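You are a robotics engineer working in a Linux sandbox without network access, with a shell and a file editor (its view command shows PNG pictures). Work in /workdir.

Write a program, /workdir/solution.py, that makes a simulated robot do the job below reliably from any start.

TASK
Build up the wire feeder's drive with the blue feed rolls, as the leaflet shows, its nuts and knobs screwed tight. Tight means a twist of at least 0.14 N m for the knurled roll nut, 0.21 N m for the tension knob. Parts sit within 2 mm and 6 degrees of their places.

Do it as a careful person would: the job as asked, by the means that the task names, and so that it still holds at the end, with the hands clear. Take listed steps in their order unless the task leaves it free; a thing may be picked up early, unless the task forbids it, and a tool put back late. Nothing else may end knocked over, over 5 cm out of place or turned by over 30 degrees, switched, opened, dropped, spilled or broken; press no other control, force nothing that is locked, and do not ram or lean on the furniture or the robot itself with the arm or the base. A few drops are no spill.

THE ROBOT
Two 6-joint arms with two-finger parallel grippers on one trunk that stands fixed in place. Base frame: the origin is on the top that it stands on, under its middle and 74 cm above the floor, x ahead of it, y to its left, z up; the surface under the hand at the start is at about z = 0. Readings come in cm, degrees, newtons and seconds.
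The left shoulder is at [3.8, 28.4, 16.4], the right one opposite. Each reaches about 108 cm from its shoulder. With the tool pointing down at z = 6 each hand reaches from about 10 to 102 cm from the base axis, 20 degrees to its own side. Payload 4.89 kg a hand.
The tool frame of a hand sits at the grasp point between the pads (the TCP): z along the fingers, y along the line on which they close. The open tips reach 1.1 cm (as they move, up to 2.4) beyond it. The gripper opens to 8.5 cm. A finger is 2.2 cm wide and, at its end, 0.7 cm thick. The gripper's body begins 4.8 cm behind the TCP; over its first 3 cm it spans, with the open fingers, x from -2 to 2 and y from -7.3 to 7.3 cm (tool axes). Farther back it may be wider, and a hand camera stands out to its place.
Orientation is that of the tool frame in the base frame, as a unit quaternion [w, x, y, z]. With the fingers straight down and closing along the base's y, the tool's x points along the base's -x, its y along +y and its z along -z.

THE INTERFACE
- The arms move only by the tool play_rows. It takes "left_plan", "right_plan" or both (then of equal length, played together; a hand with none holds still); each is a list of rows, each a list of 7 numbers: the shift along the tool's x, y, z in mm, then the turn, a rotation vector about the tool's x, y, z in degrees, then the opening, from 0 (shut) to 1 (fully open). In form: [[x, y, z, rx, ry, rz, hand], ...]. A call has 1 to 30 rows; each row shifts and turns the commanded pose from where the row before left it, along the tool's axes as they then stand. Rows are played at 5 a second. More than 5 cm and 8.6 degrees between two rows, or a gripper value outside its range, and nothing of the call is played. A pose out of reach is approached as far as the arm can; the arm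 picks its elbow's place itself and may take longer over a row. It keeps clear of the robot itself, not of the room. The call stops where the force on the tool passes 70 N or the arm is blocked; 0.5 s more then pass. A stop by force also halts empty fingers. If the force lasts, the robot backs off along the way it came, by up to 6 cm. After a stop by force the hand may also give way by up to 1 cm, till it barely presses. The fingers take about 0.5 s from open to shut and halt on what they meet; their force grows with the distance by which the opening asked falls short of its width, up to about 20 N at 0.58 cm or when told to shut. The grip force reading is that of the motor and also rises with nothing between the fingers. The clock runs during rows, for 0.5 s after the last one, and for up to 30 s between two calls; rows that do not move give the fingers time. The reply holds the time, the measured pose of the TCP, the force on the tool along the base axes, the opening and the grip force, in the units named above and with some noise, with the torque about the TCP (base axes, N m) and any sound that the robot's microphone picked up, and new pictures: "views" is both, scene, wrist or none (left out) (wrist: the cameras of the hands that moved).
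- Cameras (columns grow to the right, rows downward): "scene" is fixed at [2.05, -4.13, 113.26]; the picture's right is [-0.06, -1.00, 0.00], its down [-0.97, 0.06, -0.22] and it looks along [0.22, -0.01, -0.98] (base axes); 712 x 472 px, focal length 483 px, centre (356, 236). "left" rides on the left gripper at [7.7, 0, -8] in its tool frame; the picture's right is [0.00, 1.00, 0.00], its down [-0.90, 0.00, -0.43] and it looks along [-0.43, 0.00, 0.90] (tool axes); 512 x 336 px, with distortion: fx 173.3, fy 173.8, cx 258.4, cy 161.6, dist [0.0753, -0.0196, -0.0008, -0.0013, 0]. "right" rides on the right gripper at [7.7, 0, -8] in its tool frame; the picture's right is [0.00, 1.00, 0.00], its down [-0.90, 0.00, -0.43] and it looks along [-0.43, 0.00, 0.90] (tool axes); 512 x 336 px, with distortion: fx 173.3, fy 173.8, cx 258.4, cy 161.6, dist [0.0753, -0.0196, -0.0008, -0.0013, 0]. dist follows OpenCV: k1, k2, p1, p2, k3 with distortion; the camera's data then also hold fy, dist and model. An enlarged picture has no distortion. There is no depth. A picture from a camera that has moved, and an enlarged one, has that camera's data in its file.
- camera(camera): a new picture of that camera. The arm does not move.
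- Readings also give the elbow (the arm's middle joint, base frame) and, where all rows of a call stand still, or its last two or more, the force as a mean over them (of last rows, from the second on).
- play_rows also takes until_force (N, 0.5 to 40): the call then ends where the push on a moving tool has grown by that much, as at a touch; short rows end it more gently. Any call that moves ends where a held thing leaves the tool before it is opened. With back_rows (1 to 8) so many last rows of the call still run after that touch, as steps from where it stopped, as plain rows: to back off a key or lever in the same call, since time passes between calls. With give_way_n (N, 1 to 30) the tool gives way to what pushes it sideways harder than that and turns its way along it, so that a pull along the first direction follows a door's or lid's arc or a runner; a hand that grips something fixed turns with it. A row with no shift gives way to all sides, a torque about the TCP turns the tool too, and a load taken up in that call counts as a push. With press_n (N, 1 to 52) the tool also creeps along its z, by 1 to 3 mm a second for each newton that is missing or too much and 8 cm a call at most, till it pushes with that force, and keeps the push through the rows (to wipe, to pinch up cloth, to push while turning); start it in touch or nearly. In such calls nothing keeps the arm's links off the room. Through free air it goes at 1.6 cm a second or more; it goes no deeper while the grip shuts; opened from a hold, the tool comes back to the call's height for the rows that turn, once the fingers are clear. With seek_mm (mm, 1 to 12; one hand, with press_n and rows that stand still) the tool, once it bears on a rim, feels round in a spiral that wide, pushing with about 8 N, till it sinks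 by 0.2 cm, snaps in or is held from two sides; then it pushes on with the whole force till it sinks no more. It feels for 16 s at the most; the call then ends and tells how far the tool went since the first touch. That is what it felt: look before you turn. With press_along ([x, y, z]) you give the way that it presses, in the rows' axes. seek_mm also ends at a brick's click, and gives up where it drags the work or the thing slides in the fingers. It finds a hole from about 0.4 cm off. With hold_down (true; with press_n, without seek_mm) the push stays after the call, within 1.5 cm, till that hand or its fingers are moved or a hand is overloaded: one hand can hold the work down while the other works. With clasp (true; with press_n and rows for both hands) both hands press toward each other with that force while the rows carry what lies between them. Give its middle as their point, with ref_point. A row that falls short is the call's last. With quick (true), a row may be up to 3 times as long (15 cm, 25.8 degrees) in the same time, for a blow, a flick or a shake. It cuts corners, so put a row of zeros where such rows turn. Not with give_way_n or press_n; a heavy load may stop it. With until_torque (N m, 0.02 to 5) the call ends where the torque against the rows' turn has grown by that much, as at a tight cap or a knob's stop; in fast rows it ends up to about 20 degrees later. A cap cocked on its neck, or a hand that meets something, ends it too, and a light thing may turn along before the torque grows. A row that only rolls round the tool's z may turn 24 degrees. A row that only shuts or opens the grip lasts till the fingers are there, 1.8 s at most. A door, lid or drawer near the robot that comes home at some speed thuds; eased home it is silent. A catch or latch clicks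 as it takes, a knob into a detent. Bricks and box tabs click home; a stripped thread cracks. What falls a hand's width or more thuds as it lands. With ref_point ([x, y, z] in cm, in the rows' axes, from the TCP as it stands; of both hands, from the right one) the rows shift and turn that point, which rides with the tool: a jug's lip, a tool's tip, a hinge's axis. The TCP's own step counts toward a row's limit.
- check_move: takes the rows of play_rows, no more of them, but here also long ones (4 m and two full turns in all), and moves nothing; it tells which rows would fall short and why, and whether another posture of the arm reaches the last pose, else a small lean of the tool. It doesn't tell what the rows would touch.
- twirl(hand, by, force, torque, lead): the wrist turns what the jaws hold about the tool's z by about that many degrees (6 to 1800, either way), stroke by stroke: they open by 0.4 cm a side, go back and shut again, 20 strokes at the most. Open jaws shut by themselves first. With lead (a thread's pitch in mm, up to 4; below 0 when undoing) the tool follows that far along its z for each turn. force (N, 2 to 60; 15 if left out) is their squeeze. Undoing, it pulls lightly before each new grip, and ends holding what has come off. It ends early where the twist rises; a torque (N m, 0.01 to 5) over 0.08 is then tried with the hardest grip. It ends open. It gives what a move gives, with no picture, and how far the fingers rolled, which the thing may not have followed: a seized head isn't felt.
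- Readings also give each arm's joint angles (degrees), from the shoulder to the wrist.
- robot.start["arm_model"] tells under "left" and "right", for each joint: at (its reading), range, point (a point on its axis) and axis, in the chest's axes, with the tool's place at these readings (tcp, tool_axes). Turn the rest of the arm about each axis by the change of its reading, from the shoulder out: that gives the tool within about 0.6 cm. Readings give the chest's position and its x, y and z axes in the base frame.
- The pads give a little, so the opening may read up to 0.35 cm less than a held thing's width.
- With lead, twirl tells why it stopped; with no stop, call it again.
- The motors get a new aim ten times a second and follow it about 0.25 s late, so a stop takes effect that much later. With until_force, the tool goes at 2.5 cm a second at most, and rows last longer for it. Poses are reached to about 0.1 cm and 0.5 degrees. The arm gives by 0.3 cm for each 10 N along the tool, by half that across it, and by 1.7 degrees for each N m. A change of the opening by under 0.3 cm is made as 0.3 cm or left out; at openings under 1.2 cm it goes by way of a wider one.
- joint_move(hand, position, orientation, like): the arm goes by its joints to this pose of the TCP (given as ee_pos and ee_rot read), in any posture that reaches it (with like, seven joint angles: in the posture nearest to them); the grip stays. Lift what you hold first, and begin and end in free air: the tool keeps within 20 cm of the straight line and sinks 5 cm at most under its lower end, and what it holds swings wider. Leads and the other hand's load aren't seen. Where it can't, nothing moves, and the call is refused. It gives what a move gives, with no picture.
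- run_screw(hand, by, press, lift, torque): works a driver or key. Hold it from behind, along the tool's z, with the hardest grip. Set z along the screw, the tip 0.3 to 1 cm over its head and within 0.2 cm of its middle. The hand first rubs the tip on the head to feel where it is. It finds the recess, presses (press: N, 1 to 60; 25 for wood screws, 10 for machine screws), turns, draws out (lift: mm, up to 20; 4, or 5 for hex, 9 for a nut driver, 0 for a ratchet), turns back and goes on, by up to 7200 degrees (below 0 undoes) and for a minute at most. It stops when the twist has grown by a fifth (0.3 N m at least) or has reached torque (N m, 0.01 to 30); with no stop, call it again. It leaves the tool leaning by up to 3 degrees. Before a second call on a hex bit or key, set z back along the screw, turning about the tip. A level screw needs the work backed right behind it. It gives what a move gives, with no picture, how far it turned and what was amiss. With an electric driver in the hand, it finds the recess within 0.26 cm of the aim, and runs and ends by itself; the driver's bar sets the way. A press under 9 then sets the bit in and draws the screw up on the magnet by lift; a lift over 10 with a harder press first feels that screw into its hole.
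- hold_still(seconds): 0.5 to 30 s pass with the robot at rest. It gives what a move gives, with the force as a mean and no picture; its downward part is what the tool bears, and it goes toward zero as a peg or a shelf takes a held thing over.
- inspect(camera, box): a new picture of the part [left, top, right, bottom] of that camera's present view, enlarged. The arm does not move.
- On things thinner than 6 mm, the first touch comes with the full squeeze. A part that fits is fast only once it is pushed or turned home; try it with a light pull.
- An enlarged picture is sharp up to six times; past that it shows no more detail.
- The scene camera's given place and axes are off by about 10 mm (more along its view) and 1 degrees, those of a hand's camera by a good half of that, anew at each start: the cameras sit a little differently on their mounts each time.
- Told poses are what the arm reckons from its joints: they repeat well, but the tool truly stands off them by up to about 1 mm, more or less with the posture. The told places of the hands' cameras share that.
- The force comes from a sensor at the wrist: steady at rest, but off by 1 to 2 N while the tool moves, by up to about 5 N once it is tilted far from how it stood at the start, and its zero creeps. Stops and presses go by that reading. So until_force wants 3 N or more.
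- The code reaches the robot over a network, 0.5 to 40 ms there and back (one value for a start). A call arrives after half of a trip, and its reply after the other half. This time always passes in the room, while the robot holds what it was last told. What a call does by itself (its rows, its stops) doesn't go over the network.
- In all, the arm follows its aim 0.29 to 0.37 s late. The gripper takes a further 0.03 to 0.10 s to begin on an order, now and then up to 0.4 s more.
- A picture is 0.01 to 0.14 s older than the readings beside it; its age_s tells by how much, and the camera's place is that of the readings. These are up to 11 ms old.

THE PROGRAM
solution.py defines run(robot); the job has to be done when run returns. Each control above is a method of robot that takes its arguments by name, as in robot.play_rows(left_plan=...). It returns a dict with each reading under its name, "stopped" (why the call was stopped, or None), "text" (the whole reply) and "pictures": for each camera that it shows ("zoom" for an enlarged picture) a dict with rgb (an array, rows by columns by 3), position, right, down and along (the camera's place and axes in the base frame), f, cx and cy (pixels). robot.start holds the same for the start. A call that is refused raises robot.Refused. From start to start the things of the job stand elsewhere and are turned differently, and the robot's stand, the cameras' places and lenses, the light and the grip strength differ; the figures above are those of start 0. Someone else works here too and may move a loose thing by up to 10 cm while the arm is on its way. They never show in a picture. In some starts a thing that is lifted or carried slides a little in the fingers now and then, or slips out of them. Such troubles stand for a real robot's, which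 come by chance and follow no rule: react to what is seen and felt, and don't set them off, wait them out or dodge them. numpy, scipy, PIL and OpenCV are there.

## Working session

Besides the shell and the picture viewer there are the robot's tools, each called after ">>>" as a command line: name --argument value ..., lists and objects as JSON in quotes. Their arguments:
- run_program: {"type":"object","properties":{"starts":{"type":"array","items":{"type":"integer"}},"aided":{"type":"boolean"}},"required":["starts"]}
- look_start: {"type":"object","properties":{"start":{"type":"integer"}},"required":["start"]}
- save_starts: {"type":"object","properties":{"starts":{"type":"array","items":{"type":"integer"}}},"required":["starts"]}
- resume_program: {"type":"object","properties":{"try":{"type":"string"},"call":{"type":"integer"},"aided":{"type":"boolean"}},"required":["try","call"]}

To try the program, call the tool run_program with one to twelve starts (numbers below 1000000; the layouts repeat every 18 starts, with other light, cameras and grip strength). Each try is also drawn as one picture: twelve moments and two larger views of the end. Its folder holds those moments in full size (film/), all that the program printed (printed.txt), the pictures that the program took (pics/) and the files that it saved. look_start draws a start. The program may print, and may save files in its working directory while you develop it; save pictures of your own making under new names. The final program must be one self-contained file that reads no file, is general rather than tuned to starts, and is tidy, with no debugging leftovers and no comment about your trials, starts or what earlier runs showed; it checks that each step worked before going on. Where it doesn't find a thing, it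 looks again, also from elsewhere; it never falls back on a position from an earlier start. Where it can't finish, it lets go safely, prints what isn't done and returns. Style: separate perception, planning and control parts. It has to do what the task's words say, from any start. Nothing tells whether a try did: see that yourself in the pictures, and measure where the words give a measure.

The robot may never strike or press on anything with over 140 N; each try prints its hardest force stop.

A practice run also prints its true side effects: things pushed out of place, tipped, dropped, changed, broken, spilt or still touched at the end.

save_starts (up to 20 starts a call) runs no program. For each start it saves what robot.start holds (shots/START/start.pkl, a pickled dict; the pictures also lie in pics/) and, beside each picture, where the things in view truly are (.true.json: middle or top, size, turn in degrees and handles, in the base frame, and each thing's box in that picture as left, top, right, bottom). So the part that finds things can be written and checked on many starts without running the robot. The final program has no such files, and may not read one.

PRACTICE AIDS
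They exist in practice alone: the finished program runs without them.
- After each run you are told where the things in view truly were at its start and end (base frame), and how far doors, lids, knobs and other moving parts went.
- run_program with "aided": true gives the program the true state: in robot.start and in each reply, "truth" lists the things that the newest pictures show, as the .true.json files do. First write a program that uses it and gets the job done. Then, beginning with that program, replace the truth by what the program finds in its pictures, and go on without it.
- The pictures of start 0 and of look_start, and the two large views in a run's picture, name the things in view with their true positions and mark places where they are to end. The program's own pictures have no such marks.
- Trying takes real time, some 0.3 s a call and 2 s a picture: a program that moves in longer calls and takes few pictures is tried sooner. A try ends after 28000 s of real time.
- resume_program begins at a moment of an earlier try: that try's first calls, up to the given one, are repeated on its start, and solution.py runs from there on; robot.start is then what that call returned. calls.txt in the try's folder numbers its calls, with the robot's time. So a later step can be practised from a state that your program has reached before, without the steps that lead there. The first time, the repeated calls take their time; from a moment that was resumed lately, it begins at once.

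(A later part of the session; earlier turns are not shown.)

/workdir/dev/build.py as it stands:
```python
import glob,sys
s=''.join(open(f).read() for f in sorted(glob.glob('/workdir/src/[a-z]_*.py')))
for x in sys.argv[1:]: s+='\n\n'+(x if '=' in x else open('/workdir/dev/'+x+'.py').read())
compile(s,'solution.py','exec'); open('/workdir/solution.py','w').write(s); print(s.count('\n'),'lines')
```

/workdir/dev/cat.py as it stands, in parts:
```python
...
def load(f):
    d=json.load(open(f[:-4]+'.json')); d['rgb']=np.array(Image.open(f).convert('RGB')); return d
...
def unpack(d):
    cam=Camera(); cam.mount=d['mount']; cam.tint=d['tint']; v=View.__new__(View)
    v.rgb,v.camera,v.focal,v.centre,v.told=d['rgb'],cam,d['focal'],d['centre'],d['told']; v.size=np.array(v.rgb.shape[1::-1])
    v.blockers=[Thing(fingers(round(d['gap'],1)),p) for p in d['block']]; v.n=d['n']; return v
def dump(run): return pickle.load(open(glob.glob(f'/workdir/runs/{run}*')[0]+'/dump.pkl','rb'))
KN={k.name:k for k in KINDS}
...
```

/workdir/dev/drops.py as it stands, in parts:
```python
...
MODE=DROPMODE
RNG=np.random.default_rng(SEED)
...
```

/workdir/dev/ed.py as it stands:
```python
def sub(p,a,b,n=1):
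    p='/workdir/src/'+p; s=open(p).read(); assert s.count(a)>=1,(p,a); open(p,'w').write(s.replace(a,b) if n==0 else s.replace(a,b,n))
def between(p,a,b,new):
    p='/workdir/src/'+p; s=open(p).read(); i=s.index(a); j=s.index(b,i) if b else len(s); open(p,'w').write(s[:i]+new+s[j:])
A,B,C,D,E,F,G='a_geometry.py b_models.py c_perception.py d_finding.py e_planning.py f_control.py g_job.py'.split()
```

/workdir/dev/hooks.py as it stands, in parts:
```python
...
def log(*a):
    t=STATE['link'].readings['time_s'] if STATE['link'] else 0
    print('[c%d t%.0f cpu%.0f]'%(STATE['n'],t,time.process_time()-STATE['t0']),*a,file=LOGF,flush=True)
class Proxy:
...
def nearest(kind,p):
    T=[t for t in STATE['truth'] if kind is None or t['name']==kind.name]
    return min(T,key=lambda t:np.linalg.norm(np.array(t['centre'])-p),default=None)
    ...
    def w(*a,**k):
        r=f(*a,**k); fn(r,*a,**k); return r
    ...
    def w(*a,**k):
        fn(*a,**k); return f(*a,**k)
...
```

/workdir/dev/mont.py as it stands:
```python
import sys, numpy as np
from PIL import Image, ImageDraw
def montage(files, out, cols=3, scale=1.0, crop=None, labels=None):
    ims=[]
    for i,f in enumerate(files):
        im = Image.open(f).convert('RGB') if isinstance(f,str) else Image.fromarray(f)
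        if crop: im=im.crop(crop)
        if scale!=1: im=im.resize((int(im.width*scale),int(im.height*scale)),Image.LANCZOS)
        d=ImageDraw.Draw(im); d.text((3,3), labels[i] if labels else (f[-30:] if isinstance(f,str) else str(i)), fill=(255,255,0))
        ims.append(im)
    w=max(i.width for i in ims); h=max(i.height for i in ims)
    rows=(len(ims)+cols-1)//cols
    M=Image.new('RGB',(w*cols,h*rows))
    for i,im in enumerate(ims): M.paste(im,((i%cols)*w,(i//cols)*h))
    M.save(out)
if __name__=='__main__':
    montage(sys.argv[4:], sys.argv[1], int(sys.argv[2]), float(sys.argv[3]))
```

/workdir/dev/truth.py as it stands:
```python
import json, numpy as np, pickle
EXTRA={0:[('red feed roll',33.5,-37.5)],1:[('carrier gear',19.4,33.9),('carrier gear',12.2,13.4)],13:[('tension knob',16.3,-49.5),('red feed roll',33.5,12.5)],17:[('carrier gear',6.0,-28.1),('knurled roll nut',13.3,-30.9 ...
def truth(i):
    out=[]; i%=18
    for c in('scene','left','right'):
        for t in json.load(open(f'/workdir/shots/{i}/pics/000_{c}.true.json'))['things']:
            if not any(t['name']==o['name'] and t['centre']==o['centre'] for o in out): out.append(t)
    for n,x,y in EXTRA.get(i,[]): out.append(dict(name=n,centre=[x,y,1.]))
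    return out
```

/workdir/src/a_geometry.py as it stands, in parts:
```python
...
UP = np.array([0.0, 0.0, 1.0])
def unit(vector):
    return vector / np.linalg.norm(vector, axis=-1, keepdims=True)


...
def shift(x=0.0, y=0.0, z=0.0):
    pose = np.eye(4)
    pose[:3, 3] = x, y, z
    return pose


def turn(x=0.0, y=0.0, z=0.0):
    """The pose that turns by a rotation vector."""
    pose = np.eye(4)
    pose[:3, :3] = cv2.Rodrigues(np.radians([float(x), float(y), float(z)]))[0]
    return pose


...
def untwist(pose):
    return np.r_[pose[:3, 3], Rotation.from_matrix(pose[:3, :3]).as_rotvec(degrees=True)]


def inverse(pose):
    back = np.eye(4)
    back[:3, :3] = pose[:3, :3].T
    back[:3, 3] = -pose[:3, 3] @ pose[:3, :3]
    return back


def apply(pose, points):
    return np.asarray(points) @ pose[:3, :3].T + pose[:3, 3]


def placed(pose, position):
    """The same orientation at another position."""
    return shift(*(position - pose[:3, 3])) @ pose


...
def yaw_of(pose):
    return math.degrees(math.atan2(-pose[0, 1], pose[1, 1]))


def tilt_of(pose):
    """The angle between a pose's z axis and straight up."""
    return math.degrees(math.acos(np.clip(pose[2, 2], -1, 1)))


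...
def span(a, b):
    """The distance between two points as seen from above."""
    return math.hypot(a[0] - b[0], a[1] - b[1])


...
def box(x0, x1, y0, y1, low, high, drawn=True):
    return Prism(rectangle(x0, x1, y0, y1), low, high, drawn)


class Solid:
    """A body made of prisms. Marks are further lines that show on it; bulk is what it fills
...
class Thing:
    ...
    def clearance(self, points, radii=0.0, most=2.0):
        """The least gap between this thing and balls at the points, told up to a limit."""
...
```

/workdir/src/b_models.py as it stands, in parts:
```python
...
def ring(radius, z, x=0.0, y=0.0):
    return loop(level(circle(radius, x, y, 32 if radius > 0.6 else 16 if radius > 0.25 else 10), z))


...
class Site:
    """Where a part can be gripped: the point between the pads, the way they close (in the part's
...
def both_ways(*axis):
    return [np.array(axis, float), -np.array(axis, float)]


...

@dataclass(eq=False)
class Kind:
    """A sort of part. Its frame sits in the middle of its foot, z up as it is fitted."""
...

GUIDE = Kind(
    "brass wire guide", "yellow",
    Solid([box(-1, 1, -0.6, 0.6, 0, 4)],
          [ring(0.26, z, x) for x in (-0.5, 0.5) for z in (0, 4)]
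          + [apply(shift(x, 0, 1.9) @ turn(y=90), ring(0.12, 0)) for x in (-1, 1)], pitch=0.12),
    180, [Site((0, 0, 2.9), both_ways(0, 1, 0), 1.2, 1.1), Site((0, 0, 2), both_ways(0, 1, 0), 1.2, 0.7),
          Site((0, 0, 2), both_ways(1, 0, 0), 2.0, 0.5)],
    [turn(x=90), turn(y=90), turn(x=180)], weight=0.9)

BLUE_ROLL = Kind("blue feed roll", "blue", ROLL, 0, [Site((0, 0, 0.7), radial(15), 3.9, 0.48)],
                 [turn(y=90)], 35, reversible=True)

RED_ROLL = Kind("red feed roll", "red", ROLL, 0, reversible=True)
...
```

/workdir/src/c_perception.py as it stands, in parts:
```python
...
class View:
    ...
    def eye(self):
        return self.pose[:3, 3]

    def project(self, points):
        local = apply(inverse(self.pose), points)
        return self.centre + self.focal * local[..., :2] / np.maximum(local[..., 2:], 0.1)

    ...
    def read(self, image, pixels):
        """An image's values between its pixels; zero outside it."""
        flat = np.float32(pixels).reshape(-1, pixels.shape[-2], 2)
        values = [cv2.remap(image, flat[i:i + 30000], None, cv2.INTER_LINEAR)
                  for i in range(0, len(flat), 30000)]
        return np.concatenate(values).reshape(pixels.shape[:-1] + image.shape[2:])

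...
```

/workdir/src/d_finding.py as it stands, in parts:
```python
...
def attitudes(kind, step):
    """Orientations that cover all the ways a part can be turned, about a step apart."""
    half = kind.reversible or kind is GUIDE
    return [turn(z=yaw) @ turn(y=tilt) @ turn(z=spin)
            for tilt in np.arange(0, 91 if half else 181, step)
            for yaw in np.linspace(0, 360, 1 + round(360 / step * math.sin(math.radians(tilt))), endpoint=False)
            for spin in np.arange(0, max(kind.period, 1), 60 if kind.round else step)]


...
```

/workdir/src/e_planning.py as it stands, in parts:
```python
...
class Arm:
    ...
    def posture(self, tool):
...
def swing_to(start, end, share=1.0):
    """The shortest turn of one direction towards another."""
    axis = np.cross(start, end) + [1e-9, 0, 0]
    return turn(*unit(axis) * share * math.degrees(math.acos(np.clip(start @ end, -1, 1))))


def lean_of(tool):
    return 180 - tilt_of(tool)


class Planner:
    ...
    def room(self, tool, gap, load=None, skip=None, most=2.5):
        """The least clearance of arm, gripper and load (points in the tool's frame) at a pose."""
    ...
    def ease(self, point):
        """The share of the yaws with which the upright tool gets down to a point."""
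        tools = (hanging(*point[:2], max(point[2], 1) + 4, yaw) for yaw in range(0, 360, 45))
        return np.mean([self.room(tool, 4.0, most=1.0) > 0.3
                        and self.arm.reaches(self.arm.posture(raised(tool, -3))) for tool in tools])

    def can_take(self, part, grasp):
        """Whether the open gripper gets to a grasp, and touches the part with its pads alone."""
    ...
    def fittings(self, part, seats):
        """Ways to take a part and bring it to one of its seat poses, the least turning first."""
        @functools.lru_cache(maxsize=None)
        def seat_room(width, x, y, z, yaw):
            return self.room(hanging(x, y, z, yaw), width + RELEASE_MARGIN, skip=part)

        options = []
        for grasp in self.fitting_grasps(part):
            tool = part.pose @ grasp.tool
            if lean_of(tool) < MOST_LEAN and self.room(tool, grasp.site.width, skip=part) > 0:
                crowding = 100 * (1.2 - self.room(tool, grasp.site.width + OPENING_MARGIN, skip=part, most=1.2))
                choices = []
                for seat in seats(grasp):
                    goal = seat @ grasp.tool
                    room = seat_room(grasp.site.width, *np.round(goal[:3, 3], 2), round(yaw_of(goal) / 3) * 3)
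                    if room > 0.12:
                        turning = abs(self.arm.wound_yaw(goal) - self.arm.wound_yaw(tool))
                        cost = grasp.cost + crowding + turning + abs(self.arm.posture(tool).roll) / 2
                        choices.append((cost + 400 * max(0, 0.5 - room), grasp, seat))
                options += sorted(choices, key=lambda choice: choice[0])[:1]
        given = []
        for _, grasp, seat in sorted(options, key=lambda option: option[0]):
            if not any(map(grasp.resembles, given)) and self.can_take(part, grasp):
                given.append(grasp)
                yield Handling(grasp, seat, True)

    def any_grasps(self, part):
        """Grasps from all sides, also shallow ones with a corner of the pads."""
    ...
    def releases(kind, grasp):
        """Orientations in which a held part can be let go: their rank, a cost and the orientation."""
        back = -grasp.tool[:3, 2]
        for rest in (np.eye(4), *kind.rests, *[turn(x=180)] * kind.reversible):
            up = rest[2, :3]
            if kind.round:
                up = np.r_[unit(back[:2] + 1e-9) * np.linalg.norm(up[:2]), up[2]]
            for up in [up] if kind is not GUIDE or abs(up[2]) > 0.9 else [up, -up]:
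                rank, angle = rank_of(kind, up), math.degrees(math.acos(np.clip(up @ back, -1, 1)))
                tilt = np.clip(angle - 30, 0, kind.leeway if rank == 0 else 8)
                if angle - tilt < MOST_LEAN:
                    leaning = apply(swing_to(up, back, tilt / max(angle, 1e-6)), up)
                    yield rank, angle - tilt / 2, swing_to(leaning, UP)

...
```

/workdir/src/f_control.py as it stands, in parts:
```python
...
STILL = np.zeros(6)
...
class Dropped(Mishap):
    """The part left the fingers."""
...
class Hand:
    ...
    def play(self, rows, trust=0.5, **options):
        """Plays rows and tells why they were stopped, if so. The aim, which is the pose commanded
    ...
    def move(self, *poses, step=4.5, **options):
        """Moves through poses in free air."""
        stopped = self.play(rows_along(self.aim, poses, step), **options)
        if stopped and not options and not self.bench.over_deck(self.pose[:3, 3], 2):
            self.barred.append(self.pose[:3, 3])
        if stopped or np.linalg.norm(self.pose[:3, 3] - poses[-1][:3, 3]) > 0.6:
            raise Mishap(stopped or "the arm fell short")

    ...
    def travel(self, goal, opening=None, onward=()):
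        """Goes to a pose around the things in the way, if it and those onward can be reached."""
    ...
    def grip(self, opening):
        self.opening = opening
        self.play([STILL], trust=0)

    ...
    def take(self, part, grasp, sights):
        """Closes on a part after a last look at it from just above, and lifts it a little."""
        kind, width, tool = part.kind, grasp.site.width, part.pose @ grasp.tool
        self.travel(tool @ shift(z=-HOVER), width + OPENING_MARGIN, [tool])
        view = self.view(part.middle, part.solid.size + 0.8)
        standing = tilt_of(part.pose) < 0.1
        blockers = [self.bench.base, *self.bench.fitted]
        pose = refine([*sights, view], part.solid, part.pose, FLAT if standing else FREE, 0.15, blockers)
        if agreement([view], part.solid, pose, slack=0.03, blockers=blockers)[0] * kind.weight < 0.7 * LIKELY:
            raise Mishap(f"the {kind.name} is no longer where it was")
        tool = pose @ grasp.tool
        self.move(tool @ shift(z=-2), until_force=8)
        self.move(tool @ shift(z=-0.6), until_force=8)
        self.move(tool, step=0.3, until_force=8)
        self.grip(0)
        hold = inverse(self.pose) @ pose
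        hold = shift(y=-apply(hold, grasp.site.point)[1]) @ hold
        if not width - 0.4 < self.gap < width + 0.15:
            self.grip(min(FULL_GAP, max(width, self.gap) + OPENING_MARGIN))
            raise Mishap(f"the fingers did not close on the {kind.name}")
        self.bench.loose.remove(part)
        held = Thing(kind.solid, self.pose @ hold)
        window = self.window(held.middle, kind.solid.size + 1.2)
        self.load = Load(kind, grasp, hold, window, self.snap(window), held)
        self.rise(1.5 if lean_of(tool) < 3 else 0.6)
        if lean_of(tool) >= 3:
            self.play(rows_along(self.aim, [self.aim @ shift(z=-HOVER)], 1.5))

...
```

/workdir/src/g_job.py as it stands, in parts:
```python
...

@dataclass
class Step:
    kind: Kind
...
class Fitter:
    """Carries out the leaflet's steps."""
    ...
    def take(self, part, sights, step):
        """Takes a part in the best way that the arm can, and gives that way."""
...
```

```bash
cd /workdir && for s in 1 13; do echo "#### $s"; grep -E "DROP|resolve|take |set_down|MISHAP|RECOV|FAIL|check|>>" runs/028_start$s/log.txt | cut -c1-200 | awk '!s[substr($0,index($0,"]"))]++' | head -90; done
```

```text
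#### 1
[c131 t139 cpu17] take drive pinion at [37.11 44.6   1.19] tilt 0 yaw 17.2 | true d[ 0.11  0.1  -0.01] tilt 0 yaw 77.0 lean 0 site 0 cost 0
[c146 t154 cpu17] DROP drive pinion at [35.85 40.39  9.74] tilt 55 -> ([37.6, 32.1, 1.2], 0)
[c146 t154 cpu17] MISHAP Dropped released [35.85 40.39  9.74] gap 0.0
[c168 t168 cpu20] resolve 0.79 [37.71 32.19  1.19] drive pinion at [37.74 32.17  1.18] tilt 0 yaw 8.2 | true d[ 0.14  0.07 -0.02] tilt 0 yaw -172.0
[c168 t168 cpu20] take drive pinion at [37.74 32.17  1.18] tilt 0 yaw 8.2 | true d[ 0.14  0.07 -0.02] tilt 0 yaw -172.0 lean 0 site 0 cost 0
[c177 t179 cpu20] RECOVERED drive pinion
[c177 t179 cpu20] set_down [39. 53.  0.] tilt 0 lean 0
[c195 t197 cpu22] take carrier gear at [12.26 13.41  1.31] tilt 0 yaw 1.6 | true d[0.06 0.01 0.01] tilt 0 yaw -163.0 lean 0 site 0 cost 0
[c208 t210 cpu22] DROP carrier gear at [12.27 13.35  8.5 ] tilt 0 -> ([12.2, 13.4, 1.3], 0)
[c208 t210 cpu22] MISHAP Dropped released [12.27 13.35  8.5 ] gap 0.0
[c232 t227 cpu25] resolve 0.81 [12.32 13.37  1.31] carrier gear at [12.32 13.36  1.34] tilt 1 yaw 1.5 | true d[ 0.12 -0.04  0.04] tilt 0 yaw -163.0
[c232 t227 cpu25] take carrier gear at [12.32 13.36  1.34] tilt 1 yaw 1.5 | true d[ 0.12 -0.04  0.04] tilt 0 yaw -163.0 lean 1 site 0 cost 0
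[c241 t240 cpu26] RECOVERED carrier gear
[c241 t240 cpu26] set_down [ 21. -10.   0.] tilt 0 lean 0
[c261 t256 cpu29] take carrier gear at [ 21.12 -10.02   1.31] tilt 0 yaw 15.0 | true d[ 0.12 -0.02  0.01] tilt 0 yaw -165.0 lean 0 site 0 cost 0
[c274 t270 cpu29] DROP carrier gear at [21.07 -9.99  8.56] tilt 0 -> ([21.0, -10.0, 1.3], 0)
[c274 t270 cpu29] MISHAP Dropped released [21.07 -9.99  8.56] gap 0.0
[c294 t283 cpu34] resolve 0.41 [31.44  5.56 24.96] carrier gear at [32.34  4.56 23.62] tilt 105 yaw -178.3 | true d[11.34 14.56 22.32] tilt 0 yaw -165.0
[c308 t296 cpu37] resolve 0.81 [21.15 -9.97  1.31] carrier gear at [21.12 -9.96  1.37] tilt 1 yaw 14.7 | true d[0.12 0.04 0.07] tilt 0 yaw -165.0
[c308 t296 cpu37] take carrier gear at [21.12 -9.96  1.37] tilt 1 yaw 14.7 | true d[0.12 0.04 0.07] tilt 0 yaw -165.0 lean 1 site 0 cost 0
[c335 t321 cpu39] take brass wire guide at [ 23.12 -16.53   2.  ] tilt 0 yaw 102.8 | true d[ 0.12  0.07 -0.  ] tilt 0 yaw 103.0 lean 0 site 0 cost 0
[c350 t337 cpu40] DROP brass wire guide at [26.44 -5.55 10.63] tilt 60 -> ([42.0, -8.1, 0.6], 90)
[c350 t337 cpu40] MISHAP Dropped released [26.44 -5.55 10.63] gap 0.0
[c375 t358 cpu42] resolve 0.71 [41.66 -8.02  1.4 ] brass wire guide at [42.16 -8.07  0.54] tilt 91 yaw 47.6 | true d[ 0.16  0.03 -0.06] tilt 90 yaw 55.0
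[c375 t358 cpu43] MISHAP NoWay no way to take it [ 46.1  -15.79  12.96] gap 8.51
[c396 t389 cpu47] resolve 0.70 [42.07 -8.05  1.4 ] brass wire guide at [42.05 -8.15  0.61] tilt 90 yaw -30.9 | true d[ 0.05 -0.05  0.01] tilt 90 yaw 55.0
[c396 t389 cpu47] MISHAP NoWay no way to take it [45.12  0.39 12.89] gap 8.51
[c411 t400 cpu50] resolve 0.72 [41.97 -8.08  1.4 ] brass wire guide at [42.04 -8.15  0.59] tilt 90 yaw 145.8 | true d[ 0.04 -0.05 -0.01] tilt 90 yaw 55.0
[c411 t400 cpu51] MISHAP NoWay no way to take it [ 38.89 -16.54  13.03] gap 8.51
[c431 t432 cpu55] resolve 0.72 [41.95 -8.07  1.4 ] brass wire guide at [42.07 -8.07  0.68] tilt 90 yaw 157.9 | true d[0.07 0.03 0.08] tilt 90 yaw 55.0
[c431 t432 cpu55] MISHAP NoWay no way to take it [43.53  0.8  12.98] gap 8.51
[c446 t442 cpu58] resolve 0.73 [42.04 -8.01  1.4 ] brass wire guide at [42.13 -8.09  0.55] tilt 90 yaw 8.9 | true d[ 0.13  0.01 -0.05] tilt 90 yaw 55.0
[c446 t442 cpu59] MISHAP NoWay no way to take it [ 45.08 -16.45  12.98] gap 8.51
[c467 t473 cpu63] resolve 0.72 [42.07 -8.03  1.4 ] brass wire guide at [42.03 -8.17  0.57] tilt 90 yaw -33.5 | true d[ 0.03 -0.07 -0.03] tilt 90 yaw 55.0
[c467 t473 cpu63] MISHAP NoWay no way to take it [ 39.01 -16.5   12.94] gap 8.51
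[c482 t485 cpu67] resolve 0.75 [41.97 -8.07  1.4 ] brass wire guide at [42.05 -8.16  0.57] tilt 90 yaw -58.2 | true d[ 0.05 -0.06 -0.03] tilt 90 yaw 55.0
[c482 t485 cpu67] MISHAP NoWay no way to take it [45.01  0.4  13.  ] gap 8.51
[c502 t516 cpu71] resolve 0.75 [41.97 -8.07  1.4 ] brass wire guide at [42.11 -8.04  0.55] tilt 92 yaw 65.6 | true d[ 0.11  0.06 -0.05] tilt 90 yaw 55.0
[c502 t516 cpu71] MISHAP NoWay no way to take it [ 48.87 -13.81  13.02] gap 8.51
[c518 t527 cpu75] resolve 0.77 [42.13 -8.07  1.4 ] brass wire guide at [42.1  -8.09  0.59] tilt 90 yaw -40.9 | true d[ 0.1   0.01 -0.01] tilt 90 yaw 55.0
[c518 t527 cpu75] MISHAP NoWay no way to take it [39.04  0.34 12.98] gap 8.51
[c539 t558 cpu79] resolve 0.72 [42.07 -8.02  1.4 ] brass wire guide at [42.04 -8.18  0.56] tilt 90 yaw -34.2 | true d[ 0.04 -0.08 -0.04] tilt 90 yaw 55.0
[c539 t558 cpu79] MISHAP NoWay no way to take it [ 39.   -16.47  13.02] gap 8.51
[c554 t569 cpu83] resolve 0.73 [41.98 -8.07  1.4 ] brass wire guide at [42.05 -8.17  0.55] tilt 90 yaw -41.6 | true d[ 0.05 -0.07 -0.05] tilt 90 yaw 55.0
[c554 t569 cpu83] MISHAP NoWay no way to take it [ 38.92 -16.5   13.02] gap 8.51
[c554 t569 cpu83] FAILURE the brass wire guide could not be fitted
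[c571 t586 cpu85] take blue feed roll at [41.52 23.06  0.7 ] tilt 0 yaw 1.0 | true d[ 0.12 -0.04  0.  ] tilt 0 yaw -77.0 lean 0 site 0 cost 0
[c586 t601 cpu85] DROP blue feed roll at [41.52 23.02  8.75] tilt 25 -> ([38.0, 23.7, 0.7], 0)
[c586 t601 cpu85] MISHAP Dropped released [41.52 23.02  8.75] gap 0.0
[c611 t618 cpu86] resolve 0.76 [38.09 23.64  0.7 ] blue feed roll at [38.11 23.59  0.67] tilt 0 yaw 1.2 | true d[ 0.11 -0.11 -0.03] tilt 0 yaw -66.0
[c611 t618 cpu87] take blue feed roll at [38.11 23.59  0.67] tilt 0 yaw 1.2 | true d[ 0.11 -0.11 -0.03] tilt 0 yaw -66.0 lean 0 site 0 cost 0
[c620 t628 cpu87] RECOVERED blue feed roll
[c620 t628 cpu87] set_down [15. 20.  0.] tilt 0 lean 0
[c636 t644 cpu88] take blue feed roll at [15.01 19.84  0.7 ] tilt 0 yaw 1.2 | true d[ 0.11 -0.06  0.  ] tilt 0 yaw -66.0 lean 0 site 0 cost 0
[c651 t659 cpu88] DROP blue feed roll at [15.   19.78  8.77] tilt 25 -> ([13.1, 16.2, 0.7], 0)
[c651 t659 cpu88] MISHAP Dropped released [15.   19.78  8.77] gap 0.0
[c675 t678 cpu90] resolve 0.72 [13.16 16.05  0.7 ] blue feed roll at [13.15 16.08  0.71] tilt 1 yaw -0.7 | true d[ 0.05 -0.12  0.01] tilt 0 yaw -56.0
[c675 t678 cpu90] take blue feed roll at [13.15 16.08  0.71] tilt 1 yaw -0.7 | true d[ 0.05 -0.12  0.01] tilt 0 yaw -56.0 lean 1 site 0 cost 0
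[c700 t712 cpu94] take knurled roll nut at [ 56.83 -12.86   0.83] tilt 0 yaw 1.6 | true d[ 0.03 -0.06 -0.07] tilt 0 yaw -73.0 lean 0 site 0 cost 0
[c705 t722 cpu95]   >>  right hand out of reach, approached as far as the arm can: row 1 (row 1: joint 6 at its end (1 is at the shoulder); short by 0.8 cm and 1.0 degrees)
[c705 t723 cpu95] MISHAP Mishap the arm fell short [ 56.73 -12.68   3.98] gap 3.92
[c711 t727 cpu96] take knurled roll nut at [ 56.84 -12.86   0.83] tilt 0 yaw -1.6 | true d[ 0.04 -0.06 -0.07] tilt 0 yaw -73.0 lean 0 site 0 cost 0
[c722 t739 cpu97]   check: right hand would fall short: row 1 (row 1: joint 6 at its end (1 is at the shoulder); short by 2.7 cm and 32.0 degrees; another posture of the arm reaches the last pose)
[c724 t739 cpu97]   check: right hand would fall short: row 1 (row 1: joint 6 at its end (1 is at the shoulder); short by 2.5 cm and 30.0 degrees; another posture of the arm reaches the last pose)
[c729 t744 cpu97] DROP knurled roll nut at [ 52.56 -11.21   8.92] tilt 55 -> ([50.2, -7.7, 0.9], 180)
[c729 t744 cpu97] MISHAP Dropped released [ 52.56 -11.21   8.92] gap 0.0
[c745 t757 cpu99] resolve 0.66 [50.57 -8.03  1.4 ] knurled roll nut at [50.27 -7.84  0.85] tilt 177 yaw 105.4 | true d[ 0.07 -0.14 -0.05] tilt 180 yaw 160.0
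[c745 t757 cpu101] take knurled roll nut at [50.27 -7.84  0.85] tilt 177 yaw 105.4 | true d[ 0.07 -0.14 -0.05] tilt 180 yaw 160.0 lean 43 site 0 cost 16
[c755 t770 cpu101] set_down [ 44.39 -18.39   1.87] tilt 98 lean 36
[c776 t790 cpu106] resolve 0.47 [ 46.19 -17.54   1.4 ] knurled roll nut at [ 46.14 -17.41   1.27] tilt 89 yaw -44.8 | true d[ 0.14 -0.01 -0.03] tilt 90 yaw -135.0
[c776 t790 cpu107] take knurled roll nut at [ 46.14 -17.41   1.27] tilt 89 yaw -44.8 | true d[ 0.14 -0.01 -0.03] tilt 90 yaw -135.0 lean 44 site 0 cost 12
[c786 t805 cpu107] set_down [ 44.8  -21.89   0.63] tilt 15 lean 30
[c807 t826 cpu111] resolve 0.61 [ 44.78 -21.88   0.83] knurled roll nut at [ 44.76 -21.86   0.87] tilt 1 yaw 10.5 | true d[ 0.06 -0.06 -0.03] tilt 0 yaw -133.0
[c807 t826 cpu111] take knurled roll nut at [ 44.76 -21.86   0.87] tilt 1 yaw 10.5 | true d[ 0.06 -0.06 -0.03] tilt 0 yaw -133.0 lean 1 site 0 cost 0
[c816 t838 cpu111] RECOVERED knurled roll nut
[c816 t838 cpu111] set_down [ 45.   -22.    -0.03] tilt 0 lean 0
[c832 t852 cpu113] take knurled roll nut at [ 45.03 -21.95   0.83] tilt 0 yaw -0.1 | true d[ 0.03 -0.05 -0.07] tilt 0 yaw -146.0 lean 0 site 0 cost 0
[c847 t866 cpu113] DROP knurled roll nut at [ 40.48 -13.77   8.95] tilt 25 -> ([37.8, -16.4, 0.9], 180)
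[c847 t866 cpu113] MISHAP Dropped released [ 40.48 -13.77   8.95] gap 0.0
[c865 t878 cpu118] resolve 0.64 [ 36.78 -16.82   1.4 ] knurled roll nut at [ 37.86 -16.51   0.85] tilt 178 yaw 73.9 | true d[ 0.06 -0.11 -0.05] tilt 180 yaw 27.0
[c865 t878 cpu119] take knurled roll nut at [ 37.86 -16.51   0.85] tilt 178 yaw 73.9 | true d[ 0.06 -0.11 -0.05] tilt 180 yaw 27.0 lean 43 site 0 cost 15
[c875 t896 cpu120] set_down [ 44.17 -18.78   1.89] tilt 98 lean 37
[c897 t918 cpu122] resolve 0.62 [ 44.83 -18.9    1.4 ] knurled roll nut at [ 44.62 -18.86   1.41] tilt 91 yaw -15.3 | true d[ 0.02 -0.06  0.11] tilt 90 yaw 75.0
[c897 t918 cpu123] take knurled roll nut at [ 44.62 -18.86   1.41] tilt 91 yaw -15.3 | true d[ 0.02 -0.06  0.11] tilt 90 yaw 75.0 lean 33 site 0 cost 5
[c907 t930 cpu123] set_down [ 44.74 -18.85   0.54] tilt 20 lean 38
[c928 t950 cpu127] resolve 0.62 [ 45.   -19.01   0.83] knurled roll nut at [ 44.98 -19.02   0.87] tilt 0 yaw 3.0 | true d[ 0.08 -0.02 -0.03] tilt 0 yaw 107.0
[c928 t950 cpu127] take knurled roll nut at [ 44.98 -19.02   0.87] tilt 0 yaw 3.0 | true d[ 0.08 -0.02 -0.03] tilt 0 yaw 107.0 lean 0 site 0 cost 0
[c937 t966 cpu128] set_down [ 45.   -19.    -0.03] tilt 0 lean 0
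[c956 t982 cpu131] take pressure arm at [43.37 -3.5   1.5 ] tilt 0 yaw -32.6 | true d[ 0.07 -0.    0.  ] tilt 0 yaw -32.0 lean 0 site 1 cost 0
[c971 t1004 cpu131] DROP pressure arm at [42.57  1.73 14.34] tilt 60 -> ([48.8, 1.0, 1.5], 0)
#### 13
[c124 t140 cpu15] take drive pinion at [37.56 28.51  1.19] tilt 0 yaw 6.4 | true d[-0.04 -0.09 -0.01] tilt 0 yaw 66.0 lean 0 site 0 cost 0
[c139 t156 cpu15] DROP drive pinion at [33.32 11.58  9.68] tilt 60 -> ([36.3, 15.7, 1.2], 0)
[c139 t156 cpu15] MISHAP Dropped released [33.32 11.58  9.68] gap 0.0
[c157 t168 cpu18] resolve 0.70 [36.26 15.64  1.19] drive pinion at [36.29 15.65  1.16] tilt 1 yaw 18.7 | true d[-0.01 -0.05 -0.04] tilt 0 yaw 79.0
[c157 t168 cpu18] take drive pinion at [36.29 15.65  1.16] tilt 1 yaw 18.7 | true d[-0.01 -0.05 -0.04] tilt 0 yaw 79.0 lean 1 site 0 cost 0
[c166 t179 cpu18] RECOVERED drive pinion
[c166 t179 cpu18] set_down [24.  8.  0.] tilt 0 lean 0
[c168 t179 cpu18]   >> stopped in row 2 (left hand): the held thing left the tool; the commanded pose is now the measured one 
[c168 t181 cpu18] MISHAP Dropped the drive pinion left the fingers [36.23 15.68  8.21] gap 0.0
[c180 t188 cpu20] take carrier gear at [19.06 -9.29  1.31] tilt 0 yaw 9.1 | true d[ 0.06 -0.09  0.01] tilt 0 yaw 174.0 lean 0 site 0 cost 0
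[c195 t204 cpu20] DROP carrier gear at [19.05 -9.36 11.72] tilt 45 -> ([16.9, -8.7, 1.3], 0)
[c195 t204 cpu20] MISHAP Dropped released [19.05 -9.36 11.72] gap 0.0
[c220 t220 cpu23] resolve 0.75 [16.85 -8.73  1.31] carrier gear at [16.85 -8.74  1.32] tilt 1 yaw 7.9 | true d[-0.05 -0.04  0.02] tilt 0 yaw 173.0
[c220 t220 cpu23] take carrier gear at [16.85 -8.74  1.32] tilt 1 yaw 7.9 | true d[-0.05 -0.04  0.02] tilt 0 yaw 173.0 lean 1 site 0 cost 0
[c229 t232 cpu24] RECOVERED carrier gear
[c247 t246 cpu25] take carrier gear at [23.94  7.92  1.31] tilt 0 yaw -0.2 | true d[-0.06 -0.08  0.01] tilt 0 yaw 165.0 lean 0 site 0 cost 0
[c262 t262 cpu26] DROP carrier gear at [24.87  3.51 10.14] tilt 60 -> ([22.8, 3.1, 1.3], 0)
[c262 t262 cpu26] MISHAP Dropped released [24.87  3.51 10.14] gap 0.0
[c286 t280 cpu29] resolve 0.72 [22.75  3.01  1.31] carrier gear at [22.77  3.02  1.3 ] tilt 1 yaw -0.1 | true d[-0.03 -0.08 -0.  ] tilt 0 yaw 150.0
[c286 t280 cpu29] take carrier gear at [22.77  3.02  1.3 ] tilt 1 yaw -0.1 | true d[-0.03 -0.08 -0.  ] tilt 0 yaw 150.0 lean 1 site 0 cost 0
[c313 t307 cpu31] take brass wire guide at [ 10.23 -17.67   2.  ] tilt 0 yaw 137.4 | true d[-0.07 -0.07  0.  ] tilt 0 yaw -43.0 lean 5 site 0 cost 0
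[c323 t322 cpu32] set_down [42. 35.  0.] tilt 0 lean 5
[c343 t343 cpu34] resolve 0.70 [41.89 34.92  2.  ] brass wire guide at [41.93 34.89  1.97] tilt 180 yaw -150.7 | true d[-0.07 -0.01 -0.03] tilt 0 yaw 30.0
[c343 t343 cpu35] take brass wire guide at [41.93 34.89  1.97] tilt 180 yaw -150.7 | true d[-0.07 -0.01 -0.03] tilt 0 yaw 30.0 lean 45 site 1 cost 8
[c344 t343 cpu35]   check: left hand would fall short: row 8, 9, 10, 11, 12, 13 (row 8: the arm would meet the robot's body; short by 0.3 cm and 2.0 degrees; no clear posture reaches the last pose 
[c345 t343 cpu35]   check: left hand would fall short: row 10, 11, 12, 13 (row 10: the arm would meet the robot's body; short by 1.9 cm and 5.0 degrees; no clear posture reaches the last pose from 
[c346 t343 cpu36]   check: left hand would fall short: row 18, 19, 20, 21 (row 18: the arm would meet the robot's body; short by 4.2 cm and 0.0 degrees; no clear posture reaches the last pose from 
[c347 t343 cpu36]   check: left hand would fall short: row 22, 23, 24 (row 22: the arm would meet the robot's body; short by 4.1 cm and 0.0 degrees; no clear posture reaches the last pose from here
[c357 t361 cpu36] set_down [40.28 34.01  1.7 ] tilt 98 lean 37
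[c358 t361 cpu36]   check: left hand would fall short: row 15 (row 15: the arm would meet the robot's body; short by 1.4 cm and 0.0 degrees; another posture of the arm reaches the last pose)
[c359 t361 cpu36]   check: left hand would fall short: row 15 (row 15: the arm would meet the robot's body; short by 1.3 cm and 0.0 degrees; another posture of the arm reaches the last pose)
[c359 t361 cpu36] MISHAP NoWay no clear path [45.45 36.92  6.64] gap 1.2
[c359 t361 cpu36] set_down [43.28 34.01  1.7 ] tilt 98 lean 37
[c387 t404 cpu39] resolve 0.72 [45.33 35.11  1.4 ] brass wire guide at [45.28 35.13  0.97] tilt 89 yaw 30.1 | true d[-0.12 -0.07 -0.03] tilt 90 yaw -150.0
[c387 t404 cpu40] take brass wire guide at [45.28 35.13  0.97] tilt 89 yaw 30.1 | true d[-0.12 -0.07 -0.03] tilt 90 yaw -150.0 lean 0 site 1 cost 8
[c396 t414 cpu40] set_down [25.27 22.    1.  ] tilt 90 lean 1
[c419 t433 cpu43] resolve 0.74 [27.14 23.16  1.4 ] brass wire guide at [27.18 23.2   1.02] tilt 90 yaw 30.0 | true d[-0.12 -0.1   0.02] tilt 90 yaw -139.0
[c419 t433 cpu44] take brass wire guide at [27.18 23.2   1.02] tilt 90 yaw 30.0 | true d[-0.12 -0.1   0.02] tilt 90 yaw -139.0 lean 45 site 1 cost 23
[c429 t445 cpu44]   >> stopped in row 3 (right hand): the held thing left the tool; the commanded pose is now the measured one 
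[c429 t446 cpu44] MISHAP Dropped the brass wire guide left the fingers [30.38 24.9   6.24] gap 0.0
[c447 t458 cpu47] resolve 0.78 [28.16 26.72  1.4 ] brass wire guide at [28.19 26.79  0.57] tilt 89 yaw -125.0 | true d[-0.11 -0.01 -0.03] tilt 90 yaw 85.0
```

```bash
cd /workdir && cat > /tmp/v.py <<'EOF'
import sys; sys.path.insert(0,'/workdir/dev')
from cat import *
D=[d for r in ('028_start1','028_start13') for d in pickle.load(open(f'/workdir/runs/{r}/dump.pkl','rb')) if d[0]=='resolve' and 'guide' in d[2]]
rows=[]
for d in (D[0],D[11],D[12]):
    V=[unpack(x) for x in d[1]]; k=KN[d[2]]; print(tilt_of(d[7][1]))
    rows.append(np.hstack([v.rgb for v in V]))
cv2.imwrite('/workdir/out/a.png',np.vstack(rows)[...,::-1])
s=pickle.load(open('/workdir/shots/1/start.pkl','rb')); print([ (k,v) for k,v in s['arm_model']['right'].items() if k in('range','at')])
EOF
python3 /tmp/v.py; grep -n "c70[0-5] " runs/028_start1/log.txt | cut -c1-200; sed -n 698,707p runs/028_start1/calls.txt | cut -c1-250
```

```text
90.5115763235458
179.61303970319844
89.24878669144445
[('at', [32.46, 12.12, 0.0, 86.47, 98.53, 89.96, 32.42]), ('range', [[-170.0, 170.0], [-95.0, 112.0], [0.0, 0.0], [2.0, 164.0], [-66.0, 273.0], [-170.0, 170.0], [-175.0, 175.0]])]
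222:[c700 t712 cpu94]   rec dark [ 56.98 -12.89] 0.84 knurled roll nut [ 0.03 -0.06] px/cm 45
223:[c700 t712 cpu94] take knurled roll nut at [ 56.83 -12.86   0.83] tilt 0 yaw 1.6 | true d[ 0.03 -0.06 -0.07] tilt 0 yaw -73.0 lean 0 site 0 cost 0
224:[c705 t722 cpu95]   >>  right hand out of reach, approached as far as the arm can: row 1 (row 1: joint 6 at its end (1 is at the shoulder); short by 0.8 cm and 1.0 degrees)
225:[c705 t723 cpu95] MISHAP Mishap the arm fell short [ 56.73 -12.68   3.98] gap 3.92
698 711.9 s play_rows
699 711.9 s inspect
700 712.0 s inspect
701 713.3 s check_move
702 720.0 s play_rows
703 720.0 s inspect
704 721.7 s play_rows
705 722.7 s play_rows
706 724.0 s play_rows
707 724.2 s check_move
```

View /workdir/out/a.png

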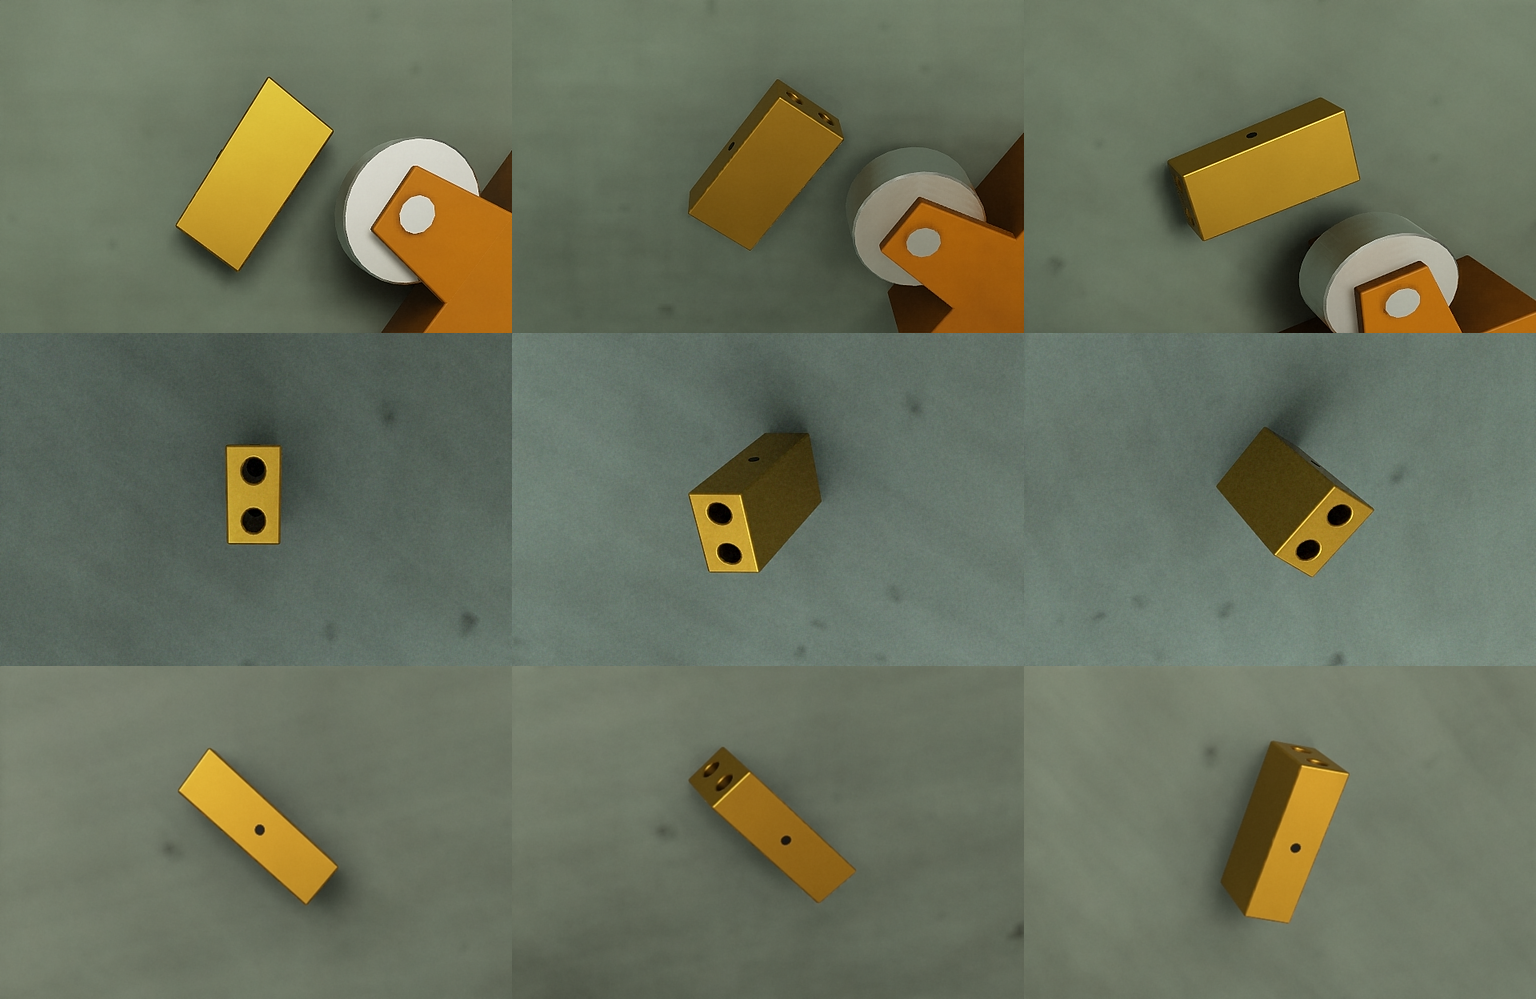

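```bash
cd /workdir && cat > /tmp/v.py <<'EOF'
import sys; sys.path.insert(0,'/workdir/dev')
from cat import *
D=[d for r in ('028_start1','028_start13') for d in pickle.load(open(f'/workdir/runs/{r}/dump.pkl','rb')) if d[0]=='resolve' and 'guide' in d[2]]
zs=np.arange(1.5,2.51,.02)
def prof(V,pose):
    out=[]
    for v in V:
        e=apply(inverse(pose),v.eye); x=np.sign(e[0]); c=abs(unit(e-[x,0,2])[0])
        if abs(e[0])<1.2: continue
        P=np.array([[[x,y,z] for z in zs] for y in (-.06,0,.06)])
        L=v.read(v.light,v.project(apply(pose,P))).mean(0); w=np.clip(np.median(L)*.85-L,0,None)
        out.append('%.2f(c%.2f d%.2f)'%((w@zs)/(w.sum()+1e-6),c,L.min()/np.median(L)))
    return out
for d in D: print('%.0f'%tilt_of(d[7][1]),prof([unpack(x) for x in d[1]],d[7][1]))
for r in ('027_start5','027_start8','027_start0'):
  for d in pickle.load(open(f'/workdir/runs/{r}/dump.pkl','rb')):
    if d[0]=='confirm' and 'guide' in d[2]: print('fitted',prof([unpack(x) for x in d[1]],d[3]))
EOF
python3 /tmp/v.py
```

```text
91 ['1.98(c0.26 d0.59)', '2.01(c0.42 d0.32)']
90 ['2.02(c0.43 d0.29)', '2.00(c0.23 d0.42)']
90 ['2.00(c0.25 d0.44)', '1.96(c0.41 d0.34)']
90 ['1.97(c0.35 d0.33)', '2.02(c0.15 d0.55)']
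90 ['2.02(c0.18 d0.64)', '1.99(c0.45 d0.27)']
90 ['2.00(c0.24 d0.44)', '1.98(c0.43 d0.31)']
90 ['2.00(c0.43 d0.28)', '2.00(c0.23 d0.35)']
92 ['1.95(c0.35 d0.41)', '2.02(c0.28 d0.40)']
90 ['2.00(c0.42 d0.30)', '1.98(c0.01 d0.75)']
90 ['2.00(c0.23 d0.36)', '2.01(c0.43 d0.26)']
90 ['1.99(c0.23 d0.34)', '2.00(c0.43 d0.28)']
180 ['1.90(c0.33 d0.39)', '2.12(c0.06 d0.80)']
89 ['2.00(c1.00 d0.35)', '2.00(c0.85 d0.26)', '2.02(c0.85 d0.27)']
90 ['1.97(c1.00 d0.32)', '2.00(c0.85 d0.27)', '1.99(c0.84 d0.27)']
89 ['2.01(c0.46 d0.36)', '1.96(c0.32 d0.49)']
fitted ['2.01(c0.25 d0.54)', '1.98(c0.22 d0.63)']
fitted ['1.93(c0.27 d0.66)', '1.96(c0.23 d0.67)']
fitted ['1.94(c0.25 d0.61)', '2.01(c0.21 d0.70)']
```

```bash
cd /workdir && cat > /tmp/v.py <<'EOF'
import sys; sys.path.insert(0,'/workdir/dev')
from cat import *
D=[d for r in ('028_start1','028_start13') for d in pickle.load(open(f'/workdir/runs/{r}/dump.pkl','rb')) if d[0]=='resolve' and 'guide' in d[2]]
ims=[];lab=[]
for i,d in enumerate(D):
    pose=d[7][1]
    for v in [unpack(x) for x in d[1]]:
        e=apply(inverse(pose),v.eye); z=4 if e[2]>2 else 0; c=unit(e-[0,0,z])[2]*(1 if z else -1)
        if c<.3: continue
        P=np.stack(np.meshgrid(np.linspace(-1.2,1.2,240),np.linspace(-.8,.8,160),[z],indexing='xy'),-1)[:,:,0]
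        im=np.uint8(v.read(np.float32(v.rgb),v.project(apply(pose,P))))
        w=pose[:3,2]*(1 if z else -1)
        cv2.putText(im,'%d %.0f c%.2f'%(i,math.degrees(math.atan2(w[1],w[0])),c),(2,14),0,.5,(255,255,255),1); ims.append(im)
while len(ims)%6: ims.append(ims[0]*0)
cv2.imwrite('/workdir/out/a.png',np.vstack([np.hstack(ims[i:i+6]) for i in range(0,len(ims),6)])[...,::-1])
EOF
python3 /tmp/v.py
```

```text
(no output)
```

View /workdir/out/a.png

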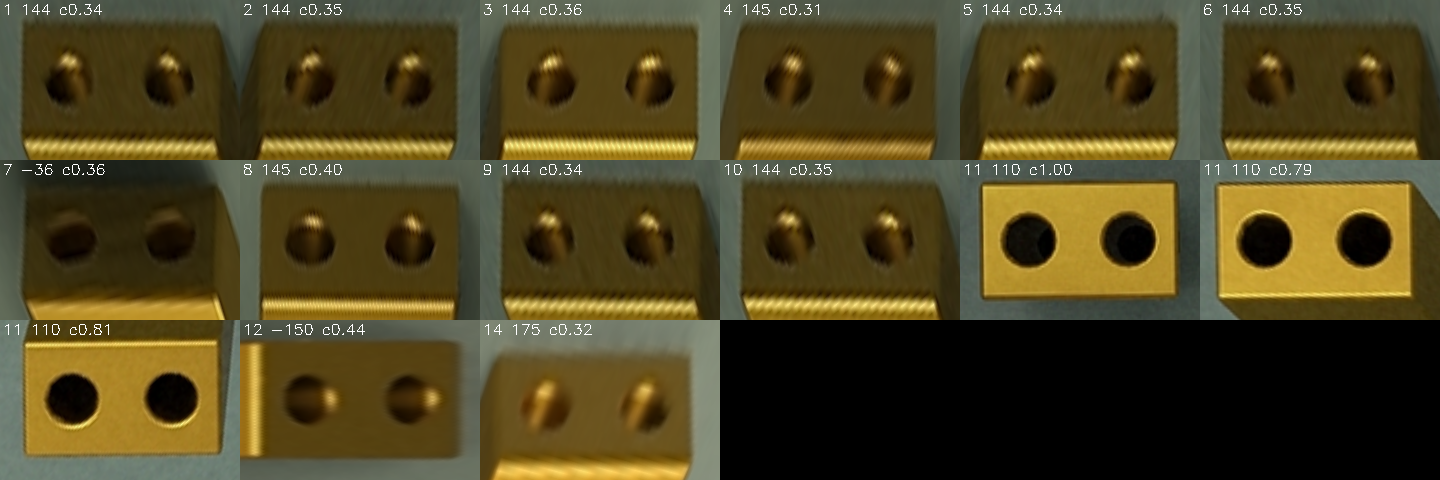

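```bash
cd /workdir
cat > /tmp/e.py <<'EOF'
exec(open('dev/ed.py').read())
sub(B,'@dataclass\nclass Site','@dataclass(eq=False)\nclass Site')
between(B,'GUIDE = Kind(','BLUE_ROLL = ','''GUIDE = Kind(
    "brass wire guide", "yellow",
    Solid([box(-1, 1, -0.6, 0.6, 0, 4)],
          [ring(0.26, z, x) for x in (-0.5, 0.5) for z in (0, 4)]
          + [apply(shift(x, 0, 2) @ turn(y=90), ring(0.12, 0)) for x in (-1, 1)], pitch=0.12),
    180, [Site((0, 0, 2.9), both_ways(0, 1, 0), 1.2, 1.1)]
    + [Site((0, 0, z), both_ways(*axis), width, depth) for z in (2, 0.6, 3.4)
       for axis, width, depth in (((0, 1, 0), 1.2, 0.7), ((1, 0, 0), 2.0, 0.5))]
    + [Site((0, 0, 2), both_ways(0, 0, 1), 4.0, 0.5)],
    [turn(x=90), turn(y=90)], reversible=True, weight=0.9)

''')
sub(E,'''        for rest in (np.eye(4), *kind.rests, *[turn(x=180)] * kind.reversible):''','''        for rest in (np.eye(4), *kind.rests):''')
sub(E,'''            for up in [up] if kind is not GUIDE or abs(up[2]) > 0.9 else [up, -up]:''','''            for up in [up, up * [1, 1, -1] if kind.round else -up][:1 + kind.reversible]:''')
sub(D,'''    half = kind.reversible or kind is GUIDE
''','')
sub(D,'91 if half else 181','91 if kind.reversible else 181')
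sub(F,'''        tool = pose @ grasp.tool
        self.move(tool @ shift(z=-2)''','''        if not kind.period:
            pose = pose @ turn(z=yaw_of(inverse(pose) @ part.pose))
        tool = pose @ grasp.tool
        self.move(tool @ shift(z=-2)''')
sub(E,'cost = grasp.cost + crowding + turning + abs(self.arm.posture(tool).roll) / 2','''roll = abs(self.arm.posture(tool).roll)
                        cost = grasp.cost + crowding + turning + roll / 2 + 5 * max(0, roll - 155)''')
EOF
python3 /tmp/e.py
cat >> dev/drops.py <<'EOF'
if MODE=='bench' and 99 in TILTS:
    _take=Fitter.take
    def _t(s,part,sights,step):
        if getattr(step,'dropped',0): return _take(s,part,sights,step)
        h=s.hand; G=[g for g in h.planner.any_grasps(part) if 35<lean_of(part.pose@g.tool)<60]; RNG.shuffle(G)
        for g in itertools.islice((g for g in G if h.planner.can_take(part,g)),10):
            try: h.take(part,g,sights)
            except NoWay: continue
            step.dropped=1
            w=g.site.width; load=apply(h.load.pose,step.kind.skin)
            spots=[p for p in s.bench.open_spots if h.planner.ease(np.r_[p,1])>.9 and span(p,h.pose[:3,3])<25 and s.bench.leaflet.clearance(np.r_[p,1][None],0,20)>10]
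            for _ in range(60):
                p=spots[RNG.integers(len(spots))]; R=swing_to(-g.tool[:3,2],UP); ax=untwist(R)[3:]
                goal=shift(*p,RNG.uniform(6,9))@turn(z=RNG.uniform(0,360))@turn(*unit(ax)*RNG.uniform(40,58))@R@placed(g.tool,np.zeros(3))
                if h.planner.room(goal,w+1,load)<1: continue
                try: h.travel(goal); break
                except NoWay: continue
            h.load=None; h.grip(w+1.2); h.play([STILL]*3); h.grip(0); h.link.robot.camera(camera=h.side)
            T=nearest(step.kind,h.pose[:3,3]); log('DROP',step.kind.name,'at',h.pose[:3,3],'->',T and (T['centre'],T['tilt']))
            raise Dropped('released')
        step.dropped=1
        return _take(s,part,sights,step)
    Fitter.take=_t
EOF
python3 dev/build.py hooks oracle "DROPMODE='bench';SEED=None;CHANCE=1;TILTS=[99];ONLY=[]" drops
cat > dev/dsum.sh <<'EOF'
#!/bin/bash
for d in /workdir/runs/$1_*; do echo "## $(basename $d) $(tail -1 $d/log.txt)"; grep -E "DROP|resolve|take |set_down|MISHAP|RECOV|FAIL|Error|oracle False|FINAL|>> .*(70|block)" $d/log.txt | grep -v "Dropped released" | sed -E 's/ cpu[0-9]+\]/]/; s/ t[0-9]+\]/]/; s/take [a-z ]+ at (\[[^]]*\]) tilt ([0-9]+).*lean/take t\2 lean/; s/resolve ([0-9.-]+) \[[^]]*\] [a-z ]+ at/res \1/; s/ yaw -?[0-9.]+//g; s/set_down \[[^]]*\]/set/' | cut -c1-${2:-130} | awk '{if($0 ~ /DROP|FAIL|MISHAP/) printf "\n"; sub(/^\[c[0-9]+\] */,$0 ~ /DROP|MISHAP|FAIL/ ? substr($1,2,length($1)-2)" " : ""); printf "%s; ",$0}'; echo; done
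EOF
chmod +x dev/dsum.sh
```

```text
2251 lines
```

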